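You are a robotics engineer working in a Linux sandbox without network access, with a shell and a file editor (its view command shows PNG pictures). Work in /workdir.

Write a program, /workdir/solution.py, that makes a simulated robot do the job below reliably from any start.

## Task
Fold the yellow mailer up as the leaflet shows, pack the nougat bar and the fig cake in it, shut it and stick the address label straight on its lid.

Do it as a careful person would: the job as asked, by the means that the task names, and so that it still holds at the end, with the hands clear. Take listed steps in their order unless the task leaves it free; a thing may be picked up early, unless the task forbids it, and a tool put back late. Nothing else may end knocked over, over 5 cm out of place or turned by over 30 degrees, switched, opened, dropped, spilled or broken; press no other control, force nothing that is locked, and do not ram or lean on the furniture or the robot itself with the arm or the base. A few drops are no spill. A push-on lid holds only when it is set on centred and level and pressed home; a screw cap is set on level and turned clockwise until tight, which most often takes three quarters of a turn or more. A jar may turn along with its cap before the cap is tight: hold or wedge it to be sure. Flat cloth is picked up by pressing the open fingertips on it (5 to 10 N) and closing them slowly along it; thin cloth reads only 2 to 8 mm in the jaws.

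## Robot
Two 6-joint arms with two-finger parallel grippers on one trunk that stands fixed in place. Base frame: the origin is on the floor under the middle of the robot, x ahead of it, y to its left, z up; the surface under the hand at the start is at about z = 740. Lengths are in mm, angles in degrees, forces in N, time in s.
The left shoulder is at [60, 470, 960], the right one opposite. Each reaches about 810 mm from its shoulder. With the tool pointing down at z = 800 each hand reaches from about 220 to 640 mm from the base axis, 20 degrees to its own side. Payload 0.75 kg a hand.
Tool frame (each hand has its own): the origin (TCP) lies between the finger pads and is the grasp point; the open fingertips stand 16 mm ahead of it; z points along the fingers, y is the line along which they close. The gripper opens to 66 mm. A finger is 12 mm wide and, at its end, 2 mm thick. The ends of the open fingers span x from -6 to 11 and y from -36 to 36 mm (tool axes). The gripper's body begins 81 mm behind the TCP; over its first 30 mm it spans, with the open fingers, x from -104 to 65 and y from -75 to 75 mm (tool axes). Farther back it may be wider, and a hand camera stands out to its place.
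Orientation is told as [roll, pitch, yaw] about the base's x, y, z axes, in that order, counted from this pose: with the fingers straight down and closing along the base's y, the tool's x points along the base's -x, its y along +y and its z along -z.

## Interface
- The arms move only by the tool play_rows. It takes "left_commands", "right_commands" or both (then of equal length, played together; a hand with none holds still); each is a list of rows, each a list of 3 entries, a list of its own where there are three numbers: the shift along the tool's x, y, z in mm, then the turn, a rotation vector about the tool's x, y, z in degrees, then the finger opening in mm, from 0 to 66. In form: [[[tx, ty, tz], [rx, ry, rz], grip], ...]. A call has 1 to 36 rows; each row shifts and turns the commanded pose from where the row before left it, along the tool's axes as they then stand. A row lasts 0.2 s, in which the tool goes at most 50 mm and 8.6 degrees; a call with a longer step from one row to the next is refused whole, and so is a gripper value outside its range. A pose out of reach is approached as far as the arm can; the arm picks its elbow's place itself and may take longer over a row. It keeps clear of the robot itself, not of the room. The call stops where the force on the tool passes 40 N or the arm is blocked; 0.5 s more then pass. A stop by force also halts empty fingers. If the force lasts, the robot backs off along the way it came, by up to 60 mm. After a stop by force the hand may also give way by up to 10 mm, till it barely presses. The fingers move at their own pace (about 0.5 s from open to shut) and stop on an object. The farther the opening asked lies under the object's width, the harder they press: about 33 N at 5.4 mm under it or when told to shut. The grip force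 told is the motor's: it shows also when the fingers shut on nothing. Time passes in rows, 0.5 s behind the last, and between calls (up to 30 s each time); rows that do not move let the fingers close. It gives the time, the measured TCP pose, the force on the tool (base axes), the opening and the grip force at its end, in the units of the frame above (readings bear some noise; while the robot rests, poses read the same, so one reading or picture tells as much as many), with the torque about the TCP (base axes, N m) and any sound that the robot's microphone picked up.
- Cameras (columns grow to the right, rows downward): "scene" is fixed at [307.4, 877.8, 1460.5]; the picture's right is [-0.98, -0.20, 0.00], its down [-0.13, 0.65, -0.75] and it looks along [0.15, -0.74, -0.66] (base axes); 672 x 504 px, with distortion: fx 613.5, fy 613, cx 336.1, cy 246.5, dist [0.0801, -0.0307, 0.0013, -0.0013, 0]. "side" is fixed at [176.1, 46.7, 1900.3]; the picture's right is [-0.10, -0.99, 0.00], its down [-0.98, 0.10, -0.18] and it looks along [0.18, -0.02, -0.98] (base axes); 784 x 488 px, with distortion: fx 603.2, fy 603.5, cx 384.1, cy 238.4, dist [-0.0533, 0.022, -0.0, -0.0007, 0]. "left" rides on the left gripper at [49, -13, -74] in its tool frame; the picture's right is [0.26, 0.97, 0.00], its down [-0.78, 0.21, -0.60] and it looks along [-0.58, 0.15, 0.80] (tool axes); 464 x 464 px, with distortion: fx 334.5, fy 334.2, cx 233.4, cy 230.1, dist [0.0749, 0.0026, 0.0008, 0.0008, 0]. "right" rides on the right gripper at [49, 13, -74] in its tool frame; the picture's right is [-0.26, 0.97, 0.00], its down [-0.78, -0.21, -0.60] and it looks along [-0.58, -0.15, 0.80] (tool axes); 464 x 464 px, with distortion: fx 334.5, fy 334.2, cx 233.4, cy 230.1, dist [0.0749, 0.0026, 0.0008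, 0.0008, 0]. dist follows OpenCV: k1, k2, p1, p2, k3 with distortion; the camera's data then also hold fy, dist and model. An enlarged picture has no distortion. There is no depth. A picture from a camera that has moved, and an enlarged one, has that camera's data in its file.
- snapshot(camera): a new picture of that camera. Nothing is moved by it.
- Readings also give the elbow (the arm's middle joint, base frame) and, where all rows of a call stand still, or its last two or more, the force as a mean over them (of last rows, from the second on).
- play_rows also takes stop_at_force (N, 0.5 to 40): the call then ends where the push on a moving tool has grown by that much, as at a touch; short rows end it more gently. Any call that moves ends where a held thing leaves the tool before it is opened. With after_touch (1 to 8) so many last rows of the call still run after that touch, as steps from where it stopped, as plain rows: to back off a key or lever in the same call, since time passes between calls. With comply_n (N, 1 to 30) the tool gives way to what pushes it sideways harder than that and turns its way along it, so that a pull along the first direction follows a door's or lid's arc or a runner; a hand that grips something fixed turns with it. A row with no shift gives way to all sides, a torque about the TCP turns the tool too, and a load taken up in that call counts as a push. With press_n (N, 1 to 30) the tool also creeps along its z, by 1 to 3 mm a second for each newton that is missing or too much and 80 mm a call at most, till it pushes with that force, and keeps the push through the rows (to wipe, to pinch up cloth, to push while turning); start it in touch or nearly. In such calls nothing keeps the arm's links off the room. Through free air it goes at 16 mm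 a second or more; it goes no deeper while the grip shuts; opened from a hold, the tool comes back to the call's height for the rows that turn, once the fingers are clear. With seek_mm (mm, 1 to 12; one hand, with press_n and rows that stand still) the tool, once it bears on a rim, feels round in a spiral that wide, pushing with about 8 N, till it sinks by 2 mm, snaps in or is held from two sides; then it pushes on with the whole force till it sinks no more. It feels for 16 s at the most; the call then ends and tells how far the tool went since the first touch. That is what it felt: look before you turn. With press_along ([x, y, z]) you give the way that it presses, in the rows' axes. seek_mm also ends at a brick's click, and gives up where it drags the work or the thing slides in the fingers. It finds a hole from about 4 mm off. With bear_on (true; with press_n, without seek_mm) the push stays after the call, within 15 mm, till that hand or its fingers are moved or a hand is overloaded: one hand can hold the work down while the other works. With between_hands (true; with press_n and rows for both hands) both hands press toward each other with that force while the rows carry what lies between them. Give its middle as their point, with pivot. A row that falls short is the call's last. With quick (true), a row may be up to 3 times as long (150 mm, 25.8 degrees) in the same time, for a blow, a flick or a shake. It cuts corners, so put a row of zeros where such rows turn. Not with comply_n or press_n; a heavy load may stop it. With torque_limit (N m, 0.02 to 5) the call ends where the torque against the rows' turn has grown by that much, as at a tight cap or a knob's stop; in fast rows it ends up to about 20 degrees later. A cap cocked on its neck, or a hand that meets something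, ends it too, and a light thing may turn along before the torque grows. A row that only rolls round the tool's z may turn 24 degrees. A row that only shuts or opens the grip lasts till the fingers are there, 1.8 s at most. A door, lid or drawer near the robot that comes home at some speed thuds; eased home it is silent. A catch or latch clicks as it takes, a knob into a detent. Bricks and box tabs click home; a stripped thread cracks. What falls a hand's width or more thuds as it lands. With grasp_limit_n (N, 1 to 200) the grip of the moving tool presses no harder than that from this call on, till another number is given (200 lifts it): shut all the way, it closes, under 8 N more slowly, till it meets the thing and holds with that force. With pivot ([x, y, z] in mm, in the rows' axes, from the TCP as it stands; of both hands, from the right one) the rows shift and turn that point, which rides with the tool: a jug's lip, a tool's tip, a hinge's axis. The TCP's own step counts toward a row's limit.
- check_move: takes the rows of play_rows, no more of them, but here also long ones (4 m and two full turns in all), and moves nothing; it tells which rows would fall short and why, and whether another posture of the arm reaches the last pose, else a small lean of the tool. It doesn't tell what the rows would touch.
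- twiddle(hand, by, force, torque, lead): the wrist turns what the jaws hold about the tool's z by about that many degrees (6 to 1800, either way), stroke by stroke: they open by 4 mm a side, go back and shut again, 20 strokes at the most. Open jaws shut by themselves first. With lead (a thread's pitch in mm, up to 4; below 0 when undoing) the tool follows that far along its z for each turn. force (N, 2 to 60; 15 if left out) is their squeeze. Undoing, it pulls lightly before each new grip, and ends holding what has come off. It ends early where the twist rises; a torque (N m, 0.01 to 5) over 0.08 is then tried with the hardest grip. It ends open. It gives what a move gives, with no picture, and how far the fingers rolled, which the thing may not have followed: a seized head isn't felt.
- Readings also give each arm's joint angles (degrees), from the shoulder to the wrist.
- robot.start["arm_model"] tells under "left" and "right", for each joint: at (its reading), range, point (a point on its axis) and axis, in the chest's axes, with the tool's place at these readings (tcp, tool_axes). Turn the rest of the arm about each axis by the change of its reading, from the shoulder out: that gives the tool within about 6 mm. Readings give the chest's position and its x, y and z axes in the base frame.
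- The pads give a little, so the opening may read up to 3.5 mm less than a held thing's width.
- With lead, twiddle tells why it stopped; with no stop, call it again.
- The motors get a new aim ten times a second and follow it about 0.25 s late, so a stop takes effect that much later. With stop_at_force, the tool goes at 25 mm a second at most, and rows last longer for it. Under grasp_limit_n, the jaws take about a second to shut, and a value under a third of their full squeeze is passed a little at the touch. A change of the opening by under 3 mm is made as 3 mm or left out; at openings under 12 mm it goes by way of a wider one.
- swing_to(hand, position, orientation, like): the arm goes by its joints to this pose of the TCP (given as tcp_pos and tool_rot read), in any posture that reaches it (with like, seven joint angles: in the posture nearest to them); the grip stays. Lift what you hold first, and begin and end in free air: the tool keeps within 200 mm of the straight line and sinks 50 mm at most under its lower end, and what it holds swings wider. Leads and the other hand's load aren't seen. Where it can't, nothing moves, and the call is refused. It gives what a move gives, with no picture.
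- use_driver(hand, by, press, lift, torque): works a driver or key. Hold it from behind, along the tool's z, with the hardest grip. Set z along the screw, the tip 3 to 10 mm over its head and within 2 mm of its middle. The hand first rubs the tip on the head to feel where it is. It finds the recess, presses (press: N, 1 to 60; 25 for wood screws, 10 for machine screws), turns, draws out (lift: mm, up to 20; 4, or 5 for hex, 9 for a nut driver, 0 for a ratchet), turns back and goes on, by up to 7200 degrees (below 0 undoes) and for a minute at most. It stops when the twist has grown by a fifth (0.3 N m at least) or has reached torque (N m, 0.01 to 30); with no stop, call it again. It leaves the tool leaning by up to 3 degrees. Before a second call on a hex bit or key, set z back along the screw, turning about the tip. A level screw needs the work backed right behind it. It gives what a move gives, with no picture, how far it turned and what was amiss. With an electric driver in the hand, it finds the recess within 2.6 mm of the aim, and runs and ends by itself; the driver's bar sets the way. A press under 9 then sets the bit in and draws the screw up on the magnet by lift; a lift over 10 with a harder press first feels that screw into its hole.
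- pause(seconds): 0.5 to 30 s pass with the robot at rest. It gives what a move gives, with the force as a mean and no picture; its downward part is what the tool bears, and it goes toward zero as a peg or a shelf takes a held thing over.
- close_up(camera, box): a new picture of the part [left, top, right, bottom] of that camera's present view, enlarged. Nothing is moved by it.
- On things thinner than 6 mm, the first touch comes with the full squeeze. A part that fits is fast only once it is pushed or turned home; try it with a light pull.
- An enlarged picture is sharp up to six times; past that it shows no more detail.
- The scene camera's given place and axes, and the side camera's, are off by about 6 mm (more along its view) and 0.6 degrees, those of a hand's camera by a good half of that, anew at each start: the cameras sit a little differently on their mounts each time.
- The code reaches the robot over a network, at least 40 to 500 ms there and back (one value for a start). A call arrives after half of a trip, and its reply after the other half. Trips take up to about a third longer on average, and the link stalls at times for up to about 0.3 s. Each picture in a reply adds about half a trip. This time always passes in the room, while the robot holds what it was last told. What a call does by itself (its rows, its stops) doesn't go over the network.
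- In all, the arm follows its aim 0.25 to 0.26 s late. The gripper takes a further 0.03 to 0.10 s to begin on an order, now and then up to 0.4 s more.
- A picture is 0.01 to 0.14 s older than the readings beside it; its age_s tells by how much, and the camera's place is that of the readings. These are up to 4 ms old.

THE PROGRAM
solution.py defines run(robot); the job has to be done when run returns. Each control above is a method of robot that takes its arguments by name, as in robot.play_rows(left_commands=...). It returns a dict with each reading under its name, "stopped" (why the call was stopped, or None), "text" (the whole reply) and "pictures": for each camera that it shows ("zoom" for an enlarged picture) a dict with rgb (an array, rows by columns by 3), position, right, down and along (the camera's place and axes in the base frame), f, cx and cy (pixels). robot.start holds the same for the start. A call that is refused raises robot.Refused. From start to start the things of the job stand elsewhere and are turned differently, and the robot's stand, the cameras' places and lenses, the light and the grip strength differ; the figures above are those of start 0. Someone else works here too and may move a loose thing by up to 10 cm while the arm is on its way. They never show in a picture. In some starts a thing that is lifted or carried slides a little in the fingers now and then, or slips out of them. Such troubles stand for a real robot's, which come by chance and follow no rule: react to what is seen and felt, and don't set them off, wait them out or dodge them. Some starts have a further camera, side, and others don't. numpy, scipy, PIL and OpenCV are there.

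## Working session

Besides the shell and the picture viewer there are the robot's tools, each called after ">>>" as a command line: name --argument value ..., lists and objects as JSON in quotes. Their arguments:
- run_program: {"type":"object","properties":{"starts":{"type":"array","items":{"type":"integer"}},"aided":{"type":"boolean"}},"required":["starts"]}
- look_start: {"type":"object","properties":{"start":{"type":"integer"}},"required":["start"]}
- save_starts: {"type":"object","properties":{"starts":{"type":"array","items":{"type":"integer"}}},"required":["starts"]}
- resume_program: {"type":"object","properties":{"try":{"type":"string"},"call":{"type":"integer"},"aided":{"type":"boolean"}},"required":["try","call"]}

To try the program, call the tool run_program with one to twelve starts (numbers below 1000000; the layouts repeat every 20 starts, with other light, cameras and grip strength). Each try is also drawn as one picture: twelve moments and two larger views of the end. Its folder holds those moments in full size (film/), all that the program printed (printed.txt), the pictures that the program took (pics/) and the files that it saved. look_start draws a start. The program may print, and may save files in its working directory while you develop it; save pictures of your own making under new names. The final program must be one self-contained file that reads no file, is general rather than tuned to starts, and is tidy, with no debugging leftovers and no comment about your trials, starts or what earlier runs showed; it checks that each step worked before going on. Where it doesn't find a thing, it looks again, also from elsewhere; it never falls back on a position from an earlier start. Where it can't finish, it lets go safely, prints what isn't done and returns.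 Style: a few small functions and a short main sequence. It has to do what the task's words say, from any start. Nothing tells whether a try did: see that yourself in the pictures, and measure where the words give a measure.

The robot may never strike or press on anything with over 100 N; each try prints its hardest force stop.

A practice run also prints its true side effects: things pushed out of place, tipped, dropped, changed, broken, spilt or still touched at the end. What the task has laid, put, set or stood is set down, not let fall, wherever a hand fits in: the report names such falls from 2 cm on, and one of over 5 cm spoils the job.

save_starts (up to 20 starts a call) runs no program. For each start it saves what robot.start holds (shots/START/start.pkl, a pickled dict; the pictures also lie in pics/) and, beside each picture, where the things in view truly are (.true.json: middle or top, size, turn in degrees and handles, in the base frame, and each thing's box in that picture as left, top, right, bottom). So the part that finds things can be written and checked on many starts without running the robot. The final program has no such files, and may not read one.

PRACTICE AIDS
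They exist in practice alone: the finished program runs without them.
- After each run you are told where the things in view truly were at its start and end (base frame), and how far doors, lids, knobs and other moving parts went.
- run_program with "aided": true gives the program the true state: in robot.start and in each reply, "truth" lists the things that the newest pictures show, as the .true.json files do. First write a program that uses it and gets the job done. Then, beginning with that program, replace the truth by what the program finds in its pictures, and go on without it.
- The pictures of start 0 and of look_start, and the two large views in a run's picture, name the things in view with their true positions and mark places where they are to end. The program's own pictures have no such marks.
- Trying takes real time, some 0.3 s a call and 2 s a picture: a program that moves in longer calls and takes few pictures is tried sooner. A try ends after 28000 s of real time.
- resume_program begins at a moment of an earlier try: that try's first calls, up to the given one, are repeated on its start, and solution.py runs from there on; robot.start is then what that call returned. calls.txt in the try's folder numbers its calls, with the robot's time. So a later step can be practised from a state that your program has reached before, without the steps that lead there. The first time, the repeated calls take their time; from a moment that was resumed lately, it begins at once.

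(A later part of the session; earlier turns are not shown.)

```bash
cd /workdir; ls; ls dev exp tmp; wc -l dev/*.py; cat build.sh last.sh
```

```text
__pycache__
build.sh
dev
exp
last.sh
notes.txt
pics
runs
shots
solution.py
start0
tmp
dev:
bot.py
clear.py
dry.py
harness.py
kin.py
lib0.py
model.py
motion.py
sense.py
task.py
task_old.py

exp:
e1.py
e10.py
e11.py
e12.py
e13.py
e14.py
e2.py
e3.py
e4.py
e5.py
e6.py
e7.py
e8.py
e9.py

tmp:
a.png
carve0.py
carve1.py
k1.py
k2.py
lay.py
lib.py
notes.txt
rect.py
sc0.png
sc1.png
sc2.png
sc3.png
sc4.png
stiff.py
stiff2.py
t.py
v1.py
v2.py
v3.py
v4.py
v5.py
vox.npy
  146 dev/bot.py
   86 dev/clear.py
   42 dev/dry.py
   32 dev/harness.py
   31 dev/kin.py
   12 dev/lib0.py
  108 dev/model.py
   77 dev/motion.py
   69 dev/sense.py
  134 dev/task.py
   38 dev/task_old.py
  775 total
#!/bin/bash
# usage: build.sh exp.py [try call]
cat dev/motion.py dev/kin.py dev/model.py dev/sense.py dev/bot.py dev/harness.py dev/task.py $1 > solution.py
if [ -n "$2" ]; then echo "RESUME=('$2',$3)" >> solution.py; else echo "RESUME=None" >> solution.py; fi
python3 -m py_compile solution.py
#!/bin/bash
d=$(ls -d runs/* | tail -1); echo $d; sed -n "/${1:-^blank}/,\$p" $d/notes.txt | tail -n +2 | cut -c1-230
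```

```bash
cd /workdir; cat dev/motion.py dev/kin.py dev/model.py
```

```text
import numpy as np, pickle, cv2
from scipy.spatial.transform import Rotation as Rot
R0=np.diag([-1.,1,-1])
HANDS=('left','right')
def rpy2R(r): return Rot.from_euler('xyz',r,degrees=True).as_matrix()@R0
def R2rpy(R): return Rot.from_matrix(R@R0).as_euler('xyz',degrees=True).tolist()
def rv(v): return Rot.from_rotvec(np.array(v,float),degrees=True).as_matrix()
def logR(R): return Rot.from_matrix(R).as_rotvec(degrees=True)
def unit(v): v=np.array(v,float); return v/np.linalg.norm(v)
def T(p,R):
    M=np.eye(4); M[:3,:3]=R; M[:3,3]=p; return M
def frame(z,y=None,x=None):
    z=unit(z)
    if y is not None:
        x=unit(np.cross(y,z)); y=np.cross(z,x)
    else:
        y=unit(np.cross(z,x)); x=np.cross(y,z)
    return np.array([x,y,z]).T
class Bot:
    def __init__(s,robot):
        s.robot=robot; s.r=robot.start; s.log=[]
        s.cmd={h:s.read(h) for h in HANDS}
        s.grip={h:s.r[h+'_width'] for h in HANDS}
    def read(s,h): return T(s.r[h+'_tcp_pos'],rpy2R(s.r[h+'_tool_rot']))
    def swing(s,h,M,**k):
        s.r=s.robot.swing_to(hand=h,position=[float(v) for v in M[:3,3]],orientation=R2rpy(M[:3,:3]),**k); s.cmd[h]=M.copy(); return s.r
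    def play(s,paths,**k):
        """paths: hand -> list of (pose, grip), one per row"""
        n=len(next(iter(paths.values())))
        for i in range(0,n,36):
            a={}
            for h,P in paths.items():
                rows=[]
                for M,g in P[i:i+36]:
                    D=np.linalg.inv(s.cmd[h])@M
                    rows.append([D[:3,3].tolist(),logR(D[:3,:3]).tolist(),float(g)]); s.cmd[h]=M.copy(); s.grip[h]=g
                a[h+'_commands']=rows
            s.r=s.robot.play_rows(**a,**k)
            if s.r['stopped']:
                print('STOPPED',s.r['stopped']); break
        return s.r
    def go(s,step=40,turn=8,wait=0,kw={},**tg):
        """tg: hand -> pose | (pose,grip) | list of these"""
        W={}
        for h,v in tg.items():
            v=v if isinstance(v,list) else [v]; g=s.grip[h]; W[h]=[(s.cmd[h],g)]
            for w in v:
                if isinstance(w,tuple): w,g=w
                W[h].append((w,g))
        n=max(len(w) for w in W.values())
        for w in W.values(): w+= [w[-1]]*(n-len(w))
        P={h:[] for h in W}
        for i in range(1,n):
            k=1
            for w in W.values():
                A,B=w[i-1][0],w[i][0]
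                k=max(k,int(np.ceil(max(np.linalg.norm(B[:3,3]-A[:3,3])/step,np.linalg.norm(logR(A[:3,:3].T@B[:3,:3]))/turn))))
            for h,w in W.items():
                A,B=w[i-1][0],w[i][0]; d=logR(A[:3,:3].T@B[:3,:3])
                for j in range(1,k+1): P[h].append((T(A[:3,3]+(B[:3,3]-A[:3,3])*j/k,A[:3,:3]@rv(d*j/k)),w[i][1]))
        for h in P: P[h]+=[P[h][-1]]*wait
        return s.play(P,**kw)
    def show(s,h,tag=''):
        M=s.read(h); C=s.cmd[h]
        print(tag,h[0],'t',s.r['time'],'cmd',C[:3,3].round(1),'err',(M[:3,3]-C[:3,3]).round(1),'rot',logR(M[:3,:3]@C[:3,:3].T).round(1),'F',s.r.get(h+'_mean force',s.r[h+'_force']),'w',s.r[h+'_width'])
    def snap(s,cam,tag=''):
        r=s.robot.snapshot(camera=cam); p=r['pictures'][cam]
        s.log.append(dict(tag=tag,cam=cam,pic=p,r={k:v for k,v in s.r.items() if k not in('pictures','text')},truth=r.get('truth'),cmd={h:s.cmd[h].copy() for h in HANDS}))
        return p
    def zoom(s,cam,X,half,tag=''):
        p=s.robot.start['pictures'][cam]; d=np.array(X,float)-p['position']; z=d@p['along']; h=half*p['f']/z
        c=p['cx']+p['f']*(d@p['right'])/z,p['cy']+p['f']*(d@p['down'])/z
        H,W=p['rgb'].shape[:2]
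        r=s.robot.close_up(camera=cam,box=[float(max(0,c[0]-h*W/H)),float(max(0,c[1]-h)),float(min(W,c[0]+h*W/H)),float(min(H,c[1]+h))])
        s.log.append(dict(tag=tag,cam=cam+'zoom',pic=r['pictures']['zoom'],r={k:v for k,v in s.r.items() if k not in('pictures','text')},truth=r.get('truth'),cmd={h:s.cmd[h].copy() for h in HANDS}))
        return r
    def save(s): pickle.dump((s.robot.start,s.log),open('log.pkl','wb'))
SIDE={'left':1,'right':-1}
QLO=np.array([-175,-104,2,-175,-105,-175.]); QHI=np.array([175,70,178,175,126,175.])
def Rz(a): c,s=np.cos(np.radians(a)),np.sin(np.radians(a)); return np.array([[c,-s,0],[s,c,0],[0,0,1]])
def Ry(a): c,s=np.cos(np.radians(a)),np.sin(np.radians(a)); return np.array([[c,0,s],[0,1,0],[-s,0,c]])
def Rx(a): c,s=np.cos(np.radians(a)),np.sin(np.radians(a)); return np.array([[1,0,0],[0,c,-s],[0,s,c]])
L1=np.hypot(60,300); OFF=np.degrees(np.arctan2(60,300)); L2=300.; L3=199.7
def chain(h,q):
    sg=SIDE[h]; S=np.array([60,sg*470,960.])
    A=Rz(-sg*q[0]); B=A@Ry(q[1]); E=S+B@[60,0,300]; C=B@Ry(q[2]); W=E+C[:,2]*L2
    D=C@Rz(-sg*q[3]); R=D@Ry(q[4])@Rz(-sg*q[5])
    return T(W+R[:,2]*L3,R),[S,S,E,W,W,W],[-sg*A[:,2],A[:,1],A[:,1],-sg*C[:,2],D[:,1],-sg*R[:,2]]
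def fk(h,q): return chain(h,q)[0]
def jac(h,q):
    M,P,A=chain(h,q)
    return np.array([np.r_[np.cross(a,M[:3,3]-p),a] for p,a in zip(P,A)]).T
def ik(h,M,near=None):
    sg=SIDE[h]; w=M[:3,3]-M[:3,2]*L3-[60,sg*470,960.]
    q1=-sg*np.degrees(np.arctan2(w[1],w[0])); r=np.hypot(w[0],w[1]); d=np.linalg.norm(w)
    c=(d*d-L1*L1-L2*L2)/(2*L1*L2)
    if abs(c)>1: return None
    bend=np.arccos(c); up=np.arctan2(r,w[2])-np.arctan2(L2*np.sin(bend),L1+L2*np.cos(bend))
    q2=np.degrees(up)-OFF; q3=np.degrees(bend)+OFF
    G=(Rz(-sg*q1)@Ry(q2+q3)).T@M[:3,:3]
    a=np.degrees(np.arctan2(G[1,2],G[0,2])); b=np.degrees(np.arccos(np.clip(G[2,2],-1,1))); c=np.degrees(np.arctan2(G[2,1],-G[2,0]))
    q=np.array([q1,q2,q3,-sg*a,b,-sg*c])
    if near is not None:
        o=np.array([q1,q2,q3,-sg*a+180,-b,-sg*c+180])
        for v in (q,o): v[[3,5]]=near[[3,5]]+(v[[3,5]]-near[[3,5]]+180)%360-180
        if np.abs(o-near).sum()<np.abs(q-near).sum(): q=o
    return q
def q6(v): return np.array(v)[[0,1,3,4,5,6]]
TABLE=740.
THICK=2.8
def mirror(P): return [(-x,y) for x,y in P[::-1]]
def both(P): return P+mirror(P)
# name: (parent, hinge point, hinge axis, outline counter-clockwise in the flat blank)
PANELS={'base':(None,None,None,both([(98.2,-59),(98.2,59)])),
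 'front':('base',(0,-59),(-1,0),both([(0,-108.5),(5,-109.8),(8.7,-113.5),(10,-118.5),(95,-118.5),(95,-59)])),
 'back':('base',(0,59),(1,0),both([(95,59),(95,118)])),
 'lid':('back',(0,118),(1,0),both([(87,118),(87,232.5)])),
 'tuck':('lid',(0,232.5),(1,0),both([(82.3,232.5),(82.3,264.5),(80.8,272.2),(76.4,278.6),(70,283),(62.3,284.5)]))}
for _s,_n in ((1,'R'),(-1,'L')):
    _m=(lambda P:P) if _s>0 else mirror
    _ear=[(95,62),(145.7,62),(149.7,66),(149.7,99.5),(124,113.7),(95,115.5)]
    PANELS.update({
     'outer'+_n:('base',(_s*98.2,0),(0,-_s),_m([(98.2,-60.4),(157.2,-60.4),(157.2,60.4),(98.2,60.4)])),
     'top'+_n:('outer'+_n,(_s*157.2,0),(0,-_s),_m([(157.2,-56.2),(164,-56.2),(164,56.2),(157.2,56.2)])),
     'inner'+_n:('top'+_n,(_s*164,0),(0,-_s),_m([(164,-56.2),(220.6,-53),(220.6,53),(164,56.2)])),
     'bear'+_n:('back',(_s*95,0),(0,-_s),_m(_ear)),
     'fear'+_n:('front',(_s*95,0),(0,-_s),_m([(x,-y) for x,y in _ear[::-1]])),
     'wing'+_n:('lid',(_s*87,0),(0,-_s),_m([(87,119.5),(95,121.5),(104,126.5),(113,134.5),(123,147),(136.5,167.5),(136.5,207),(87,225)]))})
def panel_frames(ang):
    F={'base':np.eye(4)}
    for n,(par,pt,ax,_) in PANELS.items():
        if par:
            R=rv(np.array([*ax,0.])*ang.get(n,0)); c=np.array([*pt,THICK/2]); F[n]=F[par]@T(c-R@c,R)
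    return F
def box_pose(x,y,yaw): return T([x,y,TABLE],Rz(yaw))
def xf(M,P): return np.asarray(P,float)@M[:3,:3].T+M[:3,3]
class Cam:
    def __init__(s,p,pose=None):
        s.rgb=p['rgb']; s.h,s.w=s.rgb.shape[:2]
        s.f=np.array([p['f'],p.get('fy',p['f'])]); s.c=np.array([p['cx'],p['cy']]); s.dist=np.array(p.get('dist',np.zeros(5)),float)
        u,_,v=np.linalg.svd(np.array([p['right'],p['down'],p['along']]).T)
        s.told=T(p['position'],u@v); s.pose=s.told if pose is None else pose
    def project(s,P,pose=None):
        M=s.pose if pose is None else pose
        X=(np.asarray(P,float)-M[:3,3])@M[:3,:3]; z=np.maximum(X[...,2],1e-3)
        x,y=np.clip(X[...,0]/z,-2,2),np.clip(X[...,1]/z,-2,2); r=x*x+y*y; k1,k2,p1,p2,k3=s.dist
        m=np.minimum(r,1.3); g=1+k1*m+k2*m*m+k3*m**3
        return np.stack([x*g+2*p1*x*y+p2*(r+2*x*x),y*g+p1*(r+2*y*y)+2*p2*x*y],-1)*s.f+s.c
    def rays(s,uv):
        K=np.array([[s.f[0],0,s.c[0]],[0,s.f[1],s.c[1]],[0,0,1]])
        n=cv2.undistortPoints(np.asarray(uv,float).reshape(-1,1,2),K,s.dist)[:,0]
        return np.c_[n,np.ones(len(n))]@s.pose[:3,:3].T
    def on_plane(s,uv,z):
        d=s.rays(uv); return s.pose[:3,3]+d*((z-s.pose[2,3])/d[:,2])[:,None]
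def sample(im,uv):
    uv=np.asarray(uv,np.float32)
    return cv2.remap(im,uv[...,0],uv[...,1],cv2.INTER_LINEAR,borderMode=cv2.BORDER_REPLICATE)
def yellowness(c):
    c=np.asarray(c,np.float32); return (np.minimum(c[...,0],c[...,1])-c[...,2])/(c.sum(-1)+40)
def edge_points(step=5):
    out=[]
    for n,(_,_,_,P) in PANELS.items():
        P=np.array(P,float)
        for a,b in zip(P,np.roll(P,-1,0)):
            L=np.linalg.norm(b-a)
            if L<4: continue
            t=(b-a)/L; k=max(1,int((L-3)/step))
            for i in range(k): out.append((n,a+(b-a)*(i+.5)/k,t))
    return np.array([o[0] for o in out]),np.array([o[1] for o in out]),np.array([o[2] for o in out])
EN,EP,ET=edge_points()
def _free():
    out=EP+np.c_[ET[:,1],-ET[:,0]]*4
    return np.array([all(cv2.pointPolygonTest(np.array(v[3],np.float32),(float(p[0]),float(p[1])),False)<0 for v in PANELS.values()) for p in out])
FLAT=_free()
def flat_edges(cam,B,pose,reach):
    """matches the flat blank's outline to the picture: points, image normals, found places"""
    n3=np.c_[ET[FLAT,1],-ET[FLAT,0],np.zeros(FLAT.sum())]@B[:3,:3].T
    P=xf(B,np.c_[EP[FLAT],np.zeros(FLAT.sum())])
    facing=((pose[:3,3]-P)*n3).sum(1)>0
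    P[:,2]+=np.where(facing,0,THICK)
    uv=cam.project(P,pose); t=cam.project(P+np.cross([0,0,1],n3),pose)-uv
    n=np.c_[t[:,1],-t[:,0]]; n/=np.linalg.norm(n,axis=1)[:,None]+1e-9
    n*=np.sign(((cam.project(P+n3,pose)-uv)*n).sum(1))[:,None]
    s=np.arange(-reach-4,reach+4.1,.5)
    C=sample(cam.rgb.astype(np.float32),uv[:,None]+n[:,None]*s[None,:,None])
    Y=C[...,0]-C[...,2]*.7-C[...,1]*.3
    k=6; g=Y[:,:-4]-Y[:,4:]; g=g[:,k-2:-(k-2)]
    ins=C[:,:-2*k]; outs=C[:,2*k:]
    ok=(yellowness(ins)>.2)&(outs[...,1]>outs[...,0]*1.1)&(outs[...,1]>22)
    g0=np.where(ok,g,0); i=(g0/(1+(s[k:-k]/(reach*1.5))**2)).argmax(1); r=np.arange(len(i))
    w=np.clip(g[r[:,None],np.clip(i[:,None]+np.arange(-3,4),0,g.shape[1]-1)],0,None)**2
    d=s[k:-k][i]+(w*np.arange(-3,4)*.5).sum(1)/(w.sum(1)+1e-6)
    q=uv+n*d[:,None]
    good=(g0[r,i]>10)&(q>4).all(1)&(q[:,0]<cam.w-5)&(q[:,1]<cam.h-5)&(((P-pose[:3,3])@pose[:3,2])>30)
    return P[good],n[good],q[good],good
def nudge(M,x,c=None):
    c=M[:3,3] if c is None else c; R=rv(x[3:6]); return T(c-R@c+x[:3],R)@M
def fit_camera(cam,B,pose,reaches=(30,20,10,5,3),sig=(15,4),pivot=None):
    from scipy.optimize import least_squares
    x=np.zeros(6); W=np.repeat(1/np.array(sig,float),3)
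    for reach in reaches:
        P,n,q,good=flat_edges(cam,B,nudge(pose,x,pivot),reach)
        sc=max(.4,reach/6)
        f=lambda x:np.r_[((cam.project(P,nudge(pose,x,pivot))-q)*n).sum(1)/sc,x*W]
        s=least_squares(f,x,loss='cauchy',max_nfev=20); x=s.x
    e=s.fun[:-6]*sc
    cov=np.linalg.inv(s.jac.T@s.jac+1e-9*np.eye(6))
    return nudge(pose,x,pivot),dict(n=int((abs(e)<1).sum()),all=len(e),rms=float(np.median(abs(e))) if len(e) else 9,sd=np.sqrt(np.diag(cov)),e=e,good=good,x=x,cov=cov)
def draw(cam,B,ang={},pose=None,im=None,s=1):
    im=cv2.resize(cam.rgb[...,::-1],None,fx=s,fy=s) if im is None else im
    F=panel_frames(ang)
    for n,v in PANELS.items():
        P=np.array(v[3]+v[3][:1],float); P=np.concatenate([np.linspace(a,b,8) for a,b in zip(P,P[1:])])
        uv=(cam.project(xf(B@F[n],np.c_[P,np.full(len(P),THICK)]),pose)+.5)*s-.5
        cv2.polylines(im,[np.round(uv*16).astype(np.int32)],False,(255,0,255),1,cv2.LINE_AA,4)
    return im
```

```bash
cd /workdir; cat dev/bot.py dev/harness.py
```

```text
def blend(A,B,t): return T(A[:3,3]+(B[:3,3]-A[:3,3])*t,A[:3,:3]@rv(logR(A[:3,:3].T@B[:3,:3])*t))
def gap(A,B): return np.linalg.norm(A[:3,3]-B[:3,3]),np.linalg.norm(logR(A[:3,:3].T@B[:3,:3]))
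KP=np.array([2.8,3.6,6.5,1.,2.2,.25])
class Fail(Exception): pass
class Arms:
    def __init__(s,robot,rig):
        s.robot=robot; s.rig=rig; s.r=robot.start; s.log=[]; s.calls=0; s.strict=False; s.dry=False
        s.q={h:s.read(h) for h in HANDS}      # where the joints are meant to be
        s.sent={h:s.q[h].copy() for h in HANDS}  # what the motors were told
        s.grip={h:s.r[h+'_width'] for h in HANDS}
        s.lag={h:np.array([[.2,.85,.4,.3,.35,.3],[-.2,-1.45,-.55,-.3,-.45,-.3]]) for h in HANDS}
        s.way={h:np.zeros(6) for h in HANDS}; s.load={h:np.zeros(3) for h in HANDS}
    def told(s,h): return T(s.r[h+'_tcp_pos'],rpy2R(s.r[h+'_tool_rot']))
    def read(s,h):
        q=q6(s.r[h+'_joint angles']).astype(float); M=s.told(h); W=np.array([1,1,1,2,2,2.])
        J=jac(h,q); J[:3]*=np.pi/180; e=diff(M,fk(h,q),M[:3,3])
        return q+np.linalg.lstsq(np.r_[J*W[:,None],np.eye(6)*2],np.r_[e*W,np.zeros(6)],rcond=None)[0]
    def at(s,h): return s.rig.tool(h,s.read(h))
    def aim(s,h): return s.rig.tool(h,s.q[h])
    def force(s,h): return np.array(s.r.get(h+'_mean force',s.r[h+'_force']))
    def send(s,Q,**k):
        """Q: hand -> [(motor angles, grip)] one per row"""
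        rows={h:[] for h in Q}; last={h:s.sent[h] for h in Q}; ends={h:[] for h in Q}
        for i in range(len(next(iter(Q.values())))):
            A={h:fk(h,last[h]) for h in Q}; B={h:fk(h,Q[h][i][0]) for h in Q}
            n=max(1,*[int(np.ceil(max(np.array(gap(A[h],B[h]))/[49,8.5]))) for h in Q])
            for h in Q:
                for j in range(n):
                    D=np.linalg.inv(blend(A[h],B[h],j/n))@blend(A[h],B[h],(j+1)/n)
                    rows[h].append([D[:3,3].tolist(),logR(D[:3,:3]).tolist(),float(Q[h][i][1])])
                last[h]=Q[h][i][0]
        n=len(rows[h])
        for i in range(0,n,36):
            s.r=s.robot.play_rows(**{h+'_commands':v[i:i+36] for h,v in rows.items()},**k); s.calls+=1
            if s.r['stopped'] or 'short' in s.r['text']:
                print('STOP',s.calls,s.r['stopped'],[l for l in s.r['text'].split('\n') if 'short' in l])
                for h in Q: s.q[h]=s.read(h); s.sent[h]=s.q[h].copy(); s.grip[h]=Q[h][-1][1]; s.load[h]=np.zeros(3)
                if s.strict: raise Fail('stopped')
                return False
        for h in Q: s.sent[h]=last[h]; s.grip[h]=Q[h][-1][1]
        return True
    def run(s,Q,wait=0,**k):
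        """Q: hand -> [(joint angles, grip)]; adds the lead that friction needs"""
        out={}
        for h,P in Q.items():
            out[h]=[]; prev=s.q[h]
            for q,g,F in P+[P[-1]]*wait:
                if (q<QLO).any() or (q>QHI).any(): raise Fail('joint limit %s %s'%(h,q.round()))
                s.way[h]=np.clip(s.way[h]+(q-prev)/.25,-1,1); prev=q; w=s.way[h]
                out[h].append((q+s.lag[h][0]*(1+w)/2+s.lag[h][1]*(1-w)/2+jac(h,q)[:3].T@F/1000/KP,g)); s.load[h]=F
            s.q[h]=prev
        return s.send(out,**k)
    def plan(s,h,M,near):
        q=s.rig.joints(h,M,near)
        if q is None: raise Fail('out of reach %s %s'%(h,M[:3,3].round()))
        return q
    def go(s,step=25,turn=7,wait=0,kw={},joint=False,**tg):
        W={}
        for h,v in tg.items():
            g=s.grip[h]; W[h]=[(s.aim(h),g,s.load[h])]
            for w in (v if isinstance(v,list) else [v]):
                F=np.zeros(3)
                if isinstance(w,tuple):
                    if len(w)>2: F=np.array(w[2],float)
                    w,g=w[:2]
                W[h].append((W[h][-1][0] if w is None else w,g,F))
        n=max(len(w) for w in W.values())
        for w in W.values(): w+=[w[-1]]*(n-len(w))
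        Q={h:[] for h in W}; q={h:s.q[h] for h in W}; s.rowsof=[]
        for i in range(1,n):
            k=max(1,*[int(np.ceil(max(np.array(gap(w[i-1][0],w[i][0]))/[step,turn])-1e-3)) for w in W.values()],*[int(np.linalg.norm(w[i][2]-w[i-1][2])/6+.99) for w in W.values()])
            if joint:
                end={h:s.plan(h,w[i][0],None) for h,w in W.items()}
                k=max(k,*[int(np.abs(end[h]-q[h]).max()/turn) for h in W])
            s.rowsof+=[i-1]*k
            for h,w in W.items():
                q0=q[h]
                for j in range(1,k+1):
                    q[h]=q0+(end[h]-q0)*j/k if joint else s.plan(h,blend(w[i-1][0],w[i][0],j/k),q[h])
                    Q[h].append((q[h],w[i][1],w[i-1][2]+(w[i][2]-w[i-1][2])*j/k))
        return s.run(Q,wait,**kw)
    def follow(s,box,fn,values,**k):
        W={}; s.states=[]
        for v in values:
            for h,w in fn(v).items(): W.setdefault(h,[]).append(w)
            s.states.append((box.B.copy(),dict(box.ang)))
        return s.go(**W,**k)
    def settle(s,*hands,tol=1.2,tries=4):
        for _ in range(tries):
            Q={}
            for h in hands:
                e=s.q[h]-s.read(h)
                if np.linalg.norm(s.at(h)[:3,3]-s.aim(h)[:3,3])<tol: continue
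                t=s.sent[h]+e
                for j in range(6):
                    if abs(e[j])>.12 and e[j]*s.way[h][j]<=0:
                        s.way[h][j]=np.sign(e[j]); t[j]=s.q[h][j]+s.lag[h][int(e[j]<0),j]*.8
                Q[h]=[(t,s.grip[h])]
            if not Q: break
            s.send(Q)
    def show(s,h,tag=''):
        M=s.at(h); C=s.aim(h)
        note(tag,h[0],'#',s.calls,'aim',C[:3,3].round(1),'err',(M[:3,3]-C[:3,3]).round(1),'rot',logR(M[:3,:3]@C[:3,:3].T).round(1),'F',s.force(h),'w',s.r[h+'_width'])
    def keep(s,cam,r,tag):
        s.calls+=1; p=next(iter(r['pictures'].values()))
        s.log.append(dict(tag=tag,cam=cam,pic=p,r={k:v for k,v in s.r.items() if k not in('pictures','text')},truth=r.get('truth'),q={h:s.read(h) for h in HANDS},call=s.calls))
        if 'truth' in r: s.r['truth']=r['truth']
        return p
    def snap(s,cam,tag=''): return s.keep(cam,s.robot.snapshot(camera=cam),tag)
    def zoom(s,cam,P,tag='',margin=10):
        c=Cam(s.robot.start['pictures'][cam],s.rig.fixed.get(cam)); uv=c.project(P)
        lo=np.maximum(uv.min(0)-margin,0); hi=np.minimum(uv.max(0)+margin,[c.w,c.h])
        return s.keep(cam,s.robot.close_up(camera=cam,box=[*lo.tolist(),*hi.tolist()]),tag)
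NOTES=open('notes.txt','w')
def note(*a): print(*a,file=NOTES,flush=True)
np.set_printoptions(precision=1,suppress=True,linewidth=200)
def tilted(h,tilt,az,roll):
    """tool leaning by tilt toward az (0: away from its shoulder), roll as the last joint's"""
    sg=SIDE[h]; d=Rz(sg*(az-58))@[1.,0,0]; z=np.cos(np.radians(tilt))*np.array([0,0,-1])+np.sin(np.radians(tilt))*d
    return frame(z,x=-d-[0,0,.3])@Rz(-sg*roll)
PARK={h:T([330,SIDE[h]*400,1000],tilted(h,0,0,-60)) for h in HANDS}
def calibrate(robot):
    fixed=[n for n in robot.start['pictures'] if n not in HANDS]
    blank,score=find_blank([Cam(robot.start['pictures'][n]) for n in fixed])
    rig=Rig(robot.start,blank); a=Arms(robot,rig)
    a.go(joint=True,step=40,**PARK)
    B=box_pose(*blank); pts=xf(B,np.c_[EP,0*EP[:,0]])
    for n in fixed:
        i=rig.add_fixed(n,a.zoom(n,pts)); note(n,i['n'],i['all'],i['rms'],i['x'],i['sd'])
    mid=xf(B,[0,50,0])
    for h in HANDS:
        sg=SIDE[h]
        for k,(tilt,az,roll,dist) in enumerate(VIEWS):
            R=tilted(h,tilt,az,roll); look=R@[-.58,.15*sg,.8]
            p=mid-look*dist-R@[49,-13*sg,-74]; p[0]=np.clip(p[0],280,520); p[2]=max(p[2],830)
            while True:
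                q=ik(h,T(p,R))
                if q is not None and q[1]<62 and q[2]>30: break
                p+=unit([60-p[0],sg*470-p[1],0])*10
            a.go(joint=True,step=40,wait=1,**{h:T(p,R)}); a.show(h); 
            i=rig.add_view(h,a.read(h),a.told(h),a.snap(h)); note('  ',a.q[h],i['n'],i['all'],i['x'],i['sd'])
            if k==1: rig.solve()
        a.go(joint=True,step=40,**{h:PARK[h]})
    r=rig.solve(); note('blank',rig.blank,r.cost,rig.arm)
    return rig,a
VIEWS=[(0,0,-30,380),(10,0,-100,340),(35,0,-125,300),(35,-50,-70,300),(-15,0,10,300),(40,55,70,300),(15,0,100,340),(30,0,150,260)]
class Tape:
    """development only: records calls, and replays an earlier try's replies up to a call"""
    def __init__(s,robot,resume):
        s.robot=robot; s.Refused=robot.Refused; s.tape=[]; s.old=[]; s.start=robot.start
        if resume:
            s.start,old=pickle.load(open('/workdir/runs/%s/tape.pkl'%resume[0],'rb')); s.old=old[:resume[1]]
    def __getattr__(s,name):
        def call(**k):
            i=len(s.tape)
            if i<len(s.old):
                assert s.old[i][0]==name,(i,name,s.old[i][0]); r=s.old[i][2]
            else:
                try: r=getattr(s.robot,name)(**k)
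                except s.robot.Refused as e: note('REFUSED',e); raise
            s.tape.append((name,k,r)); return dict(r)
        return call
def run(robot):
    t=Tape(robot,RESUME)
    try: main(t)
    except Fail as e: print('FAIL',e); note('FAIL',e)
    finally: pickle.dump((t.start,t.tape),open('tape.pkl','wb'))
SHORT={'left inner wall':'innerL','right inner wall':'innerR','left wall top':'topL','right wall top':'topR','left outer wall':'outerL','right outer wall':'outerR','left back ear':'bearL','right back ear':'bearR','left front ear':'fearL','right front ear':'fearR','front wall':'front','back wall':'back','lid':'lid','tuck flap':'tuck','left lid wing':'wingL','right lid wing':'wingR'}
def truth(r):
    t=r.get('truth') or []; ang={SHORT[x['name'][14:]]:x['now'] for x in t if 'now' in x}
    m=[x for x in t if x['name']=='yellow mailer']
    return (m[0]['centre'],m[0]['yaw'],m[0]['tilt']) if m else None,ang
def tr(a,tag=''):
    p,ang=truth(a.r); note(tag,'#',a.calls,'t',a.r['time'],p,' '.join('%s=%.0f'%(k,ang[k]) for k in PANELS if k in ang and abs(ang[k])>.6),[l for l in a.r['text'].split('\n') if 'sound' in l or 'click' in l])
def peek(a,B,name,tag='',ang={},cam='side'):
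    P=np.array(PANELS[name][3]); a.zoom(cam,xf(B@panel_frames(ang)[name],np.c_[P,0*P[:,0]]),margin=12); tr(a,tag)
def trueB(a,off=(3.5,-2.3)):
    p,_=truth(a.r); return box_pose(p[0][0]+off[0],p[0][1]+off[1],p[1])
```

```bash
cd /workdir; cat dev/task.py; cat tmp/t.py tmp/lib.py
```

```text
TIP=np.array([2.5,0,14.5])
EX,EY,EZ=np.eye(3)
HAND={1:'right',-1:'left'}
def shift(*p): return T(p,np.eye(3))
def tip(p,R,y=0):
    """tool pose with the fingertips' middle, or a point y beside it, at p"""
    return T(np.array(p,float)-R@(TIP+[0,y,0]),R)
def lean(tilt,az,roll=0):
    """fingers point down, leaning by tilt toward azimuth az; roll 0: they close in the leaning plane"""
    return Rz(az)@Ry(-tilt)@frame(-EZ,y=EX)@Rz(roll)
def polar(r,th,off=0): c,s=np.cos(np.radians(th)),np.sin(np.radians(th)); return np.array([r*c+off*s,0,r*s-off*c])
def ramp(tilt,skew=0): return Ry(tilt)@frame(-EZ,y=EX)@Ry(skew)
def pinch(x,y,heading,cam):
    """tool pose that takes the flat blank by its faces at x, y"""
    return tip([x,y,THICK/2],frame(Rz(heading)@EX,x=cam*Rz(heading)@EY))
def span(a,b,step): return np.linspace(a,b,int(abs(b-a)/step+.99)+1)[1:] if a!=b else [b]
class Box:
    def __init__(s,B): s.B=B; s.ang={n:0. for n in PANELS}
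    def panel(s,n): return s.B@panel_frames(s.ang)[n]
class Side:
    """the mailer as one hand sees it: that hand's end is +x, so that one set of moves serves both"""
    def __init__(s,box,sign): s.box=box; s.sign=sign; s.S=np.diag([sign,1,1,1.]); s.near=HAND[sign]; s.far=HAND[-sign]
    def name(s,n): return n if n in PANELS else n+'RL'[s.sign<0]
    def __getitem__(s,n): return s.box.ang[s.name(n)]
    def __setitem__(s,n,v): s.box.ang[s.name(n)]=float(v)
    def panel(s,n): return s.S@panel_frames(s.box.ang)[s.name(n)]@s.S
    def crease(s,n,along=0):
        """frame on a crease: x out along the unfolded panel, z the way it folds"""
        par,pt,ax,_=PANELS[n if n in PANELS else n+'R']; ax=np.array([*ax,0.]); par=par.rstrip('R')
        return s.panel(par)@T(np.array([*pt,THICK/2])+np.abs(ax)*along,np.c_[np.cross(EZ,ax),-ax,EZ])
    def world(s,M): return s.box.B@s.S@M@np.diag([1,s.sign,1,1.])
    def put(s,M,w,F=(0,0,0)): return s.world(M),w,(s.box.B@s.S)[:3,:3]@F
def clamp(a,h,w=0): a.go(wait=3,**{h:(None,w,a.load[h])})
def back_off(a,h,d,w=None,**k): a.go(**{h:(a.aim(h)@shift(0,0,-d),a.grip[h] if w is None else w)},**k)
def raise_front(a,v):
    box=v.box; L,Hd=v.near,v.far; X=30; W=30; R=ramp(10,-10)
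    H=v.crease('front',X); u=H[:3,0]
    hold=lambda z,F=0*EZ,y=8:v.put(tip([X,y,z],lean(31,0,90)),0,F)
    stand=lambda r,z,F=0*EZ:v.put(H@tip([r,0,z],R,W/2),W,F)
    def arc(th,r,N,off=0,R=R,w=W):
        v['front']=th; return {L:v.put(H@tip(polar(r,th,off),R,w/2),w,H[:3,:3]@polar(-N,th,-3))}
    a.go(joint=True,step=40,**{Hd:hold(35),L:stand(65.5,35)})
    a.go(**{Hd:hold(10),L:stand(65.5,8)}); a.settle(*HANDS,tries=2)
    a.go(step=4,**{Hd:[hold(3),hold(3,-20*EZ)],L:stand(65.5,0,-2*EZ)}); tr(a,'down')
    a.go(step=3,**{Hd:[hold(3,6*u-20*EZ),hold(3,6*u-20*EZ,-1.5)]}); tr(a,'drag')
    box.B=box.B@shift(*u*6)
    a.go(**{L:stand(59.5,0,-15*u-EZ)})
    a.follow(box,lambda t:arc(t,59.5,15),[2,5,7,10,15,20,25,30,35,40,45,50,55],step=8,wait=1); tr(a,'lifted')
    v['front']=24
    a.go(step=8,**{L:[v.put(H@tip(polar(r,t),R,W/2),W) for r,t in ((72,50),(72,25),(66,13))]}); tr(a,'let go')
    a.go(step=5,**{L:v.put(H@tip(polar(55,13),R,W/2),W,-6*u)}); tr(a,'under')
    a.follow(box,lambda t:arc(t,54-(t-24)/6,6*(72-t)/48,10*(72-t)/48+1.4),span(24,72,6),step=8); tr(a,'pushed')
    a.follow(box,lambda k:arc(72,k[0],0,1.4,ramp(18,-10),k[1]),[(45,20),(30,12),(30,6),(30,2.8)],step=6)
    clamp(a,L); tr(a,'pinched')
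    a.go(**{Hd:hold(12)}); back_off(a,Hd,130); a.go(joint=True,step=40,**{Hd:(PARK[Hd],66)})
    G=np.linalg.inv(v.panel('front'))@H@tip(polar(30,72),ramp(18,-10))
    return G
def carry(a,v,h,n,G,B=None,th=None,press=0,step=12,turn=4,bend=1,**k):
    """moves the mailer to B and turns the pinched panel to th"""
    box=v.box; B0=box.B; B=B0 if B is None else B; t0=v[n]; th=t0 if th is None else th
    d,r=gap(B0,B); N=max(1,int(max(d/step,(r+abs(th-t0))/turn)+.99))
    def at(t):
        box.B=blend(B0,B,t); v[n]=t0+(th-t0)*t**bend; return {h:(v.world(v.panel(n)@G),a.grip[h],-press*EZ)}
    a.follow(box,at,np.arange(1,N+1)/N,step=40,**k)
def tipped(B,deg,lift=0):
    c=np.array([0,-59,0.]); return shift(0,0,lift)@B@T(c-Rx(deg)@c,Rx(deg))
def crease_front(a,v,G,y):
    h=v.near
    carry(a,v,h,'front',G,th=90,press=7); tr(a,90)
    carry(a,v,h,'front',G,box_pose(345,y,-90),100,press=3); tr(a,'moved')
    carry(a,v,h,'front',G,th=142,press=8,wait=1); tr(a,'over')
    carry(a,v,h,'front',G,th=100,press=3); tr(a,'back')
def raise_back(a,v,Gf,y):
    """v.near takes the back wall while v.far holds the mailer up by its front wall"""
    box=v.box; o=Side(box,-v.sign); h=v.near; flat=box_pose(345,y,-90)
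    carry(a,o,v.far,'front',Gf,tipped(flat,20,60),84,wait=2); tr(a,'tipped')
    G=pinch(80,88,210,1); M=v.panel('back')@G
    a.go(joint=True,step=40,**{h:v.put(shift(0,0,30)@M@shift(0,0,-100),60)})
    a.go(**{h:[v.put(M@shift(0,0,-90),60),v.put(M,60)]},step=15); a.settle(h); tr(a,'around')
    clamp(a,h); tr(a,'shut'); clamp(a,v.far,40); tr(a,'open')
    back_off(a,v.far,60); a.go(joint=True,step=40,**{v.far:PARK[v.far]}); tr(a,'alone')
    carry(a,v,h,'back',G,tipped(flat,20,0),25,press=2); tr(a,'down')
    flat=box_pose(400,y,-90)
    carry(a,v,h,'back',G,flat,90,press=7,bend=.8); tr(a,90)
    carry(a,v,h,'back',G,th=110,press=8,wait=1); tr(a,'over')
    carry(a,v,h,'back',G,th=91,press=12,wait=1); tr(a,'back')
    return G
def fold_front_ear(a,v):
    h=v.near; G=pinch(134,-88,90,1); W=24
    def at(th,w=0,d=0): v['fear']=th; return {h:v.put(v.panel('fear')@G@shift(0,0,-d),w)}
    a.go(joint=True,step=40,**at(0,W,70)); a.go(step=15,**at(0,W)); clamp(a,h); tr(a,'ear pinched')
    v['front']=89
    a.follow(v.box,at,span(0,152,8),wait=1); tr(a,'ear over')
    a.follow(v.box,at,span(152,104,8)); clamp(a,h,W); tr(a,'ear open')
    back_off(a,h,70); v['fear']=90
def fold_back_ear(a,v):
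    h=v.near
    def at(th,up=0):
        v['bear']=max(th,0); k=np.clip(th/90,0,1)
        R=Ry(38*(1-k))@Rx(32*min(1,1.4*k))@frame(-EZ,x=EX)
        p=[95,59-THICK/2,0]+Rz(-th)@[43,7,24+up]
        return {h:v.put(tip(p,R),0)}
    a.go(joint=True,step=40,**{h:(shift(0,0,0)@at(-15)[h][0]@shift(0,0,-70),0)}); a.go(step=15,**at(-15)); tr(a,'behind')
    a.follow(v.box,at,span(-15,158,8),wait=1); tr(a,'ear over')
    a.follow(v.box,at,span(158,104,8)); v['bear']=92; back_off(a,h,60); tr(a,'ear free')
def rocked(v,B,deg):
    c=np.array([-98.2*v.sign,0,0]); R=Ry(-deg*v.sign); return B@T(c-R@c,R)
def fold_side(a,v,n,G):
    """v.far holds the mailer by panel n"""
    box=v.box; h=v.near; o=Side(box,-v.sign); B=box.B; Y=-8
    held=lambda press:{v.far:(o.world(o.panel(n)@G),0,-press*EZ)}
    def tool(r,tilt,w):
        p=xf(v.panel('inner'),[164+r,Y,-1]); R=Ry(tilt)@Rx(10)@frame(-EZ,x=EY); e=R[:,1]*np.sign(R[0,1])
        return T(p+e*w/2-R@TIP,R)
    carry(a,o,v.far,n,G,rocked(v,B,8),press=6,wait=1); tr(a,'rocked')
    R=Ry(28)@Rx(10)@frame(-EZ,x=EY); W=lambda M:B@v.S@M@np.diag([1,v.sign,1,1.])
    e=xf(np.linalg.inv(B@v.S)@box.B@v.S,[220.6,Y,0])
    a.go(joint=True,step=40,**{h:(W(tip(e+[22,0,50],R)),0)}); a.go(step=12,**{h:[W(tip(e+[15,0,-13],R)),W(tip(e+[1,0,-13],R))]}); tr(a,'at edge')
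    def lower(t):
        box.B=rocked(v,B,8*(1-t)); v['outer']=21*t
        return {h:W(tip(e+[1-8*t,0,-13],R)),**held(6+9*t)}
    a.follow(box,lower,span(0,1,.2)); tr(a,'lowered')
    def rise(th):
        v['outer']=th; k=(th-21)/69; r=122.4-12*k
        return {h:v.put(tip([98.2,Y,1.4]+polar(r,th,3+10*(1-k)),R),0)}
    a.follow(box,rise,span(21,90,5),wait=1); tr(a,'up')
    def roll(th):
        v['top']=v['inner']=th/2; tilt=np.interp(th,[0,80,165],[28,25,0])
        P=xf(v.panel('inner'),[164+44,0,-1]); w=min(66,(99.6+np.interp(th,[0,60,90,170],[14,10,1,0])-P[0])/np.cos(np.radians(tilt)))
        return {h:v.put(tool(44,tilt,w),w)}
    for t0,t1 in ((0,60),(60,100),(100,140),(140,180)):
        a.follow(box,roll,span(t0,t1,8),wait=1); tr(a,t1); a.show(h)
    clamp(a,h); tr(a,'squeezed'); a.show(h)
    clamp(a,h,30); tr(a,'open'); back_off(a,h,70)
exec(open('/workdir/tmp/lib.py').read())
box=Box(box_pose(435,30,-90)); a=Dry(box); L=Side(box,-1); R=Side(box,1); a.quiet=True
G=raise_front(a,L); crease_front(a,L,G,30); a.quiet=False;  Gb=raise_back(a,R,G,30); a.pic()
fold_front_ear(a,L); a.pic(); fold_back_ear(a,L); a.pic(); fold_side(a,L,'back',Gb); a.pic()
sheet(a.ims,4)
import os
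os.chdir('/workdir/tmp')
for f in ('motion','kin','model','sense','bot','harness','task'): exec(open('/workdir/dev/%s.py'%f).read())
exec(open('/workdir/dev/clear.py').read())
exec(open('/workdir/dev/dry.py').read())
```

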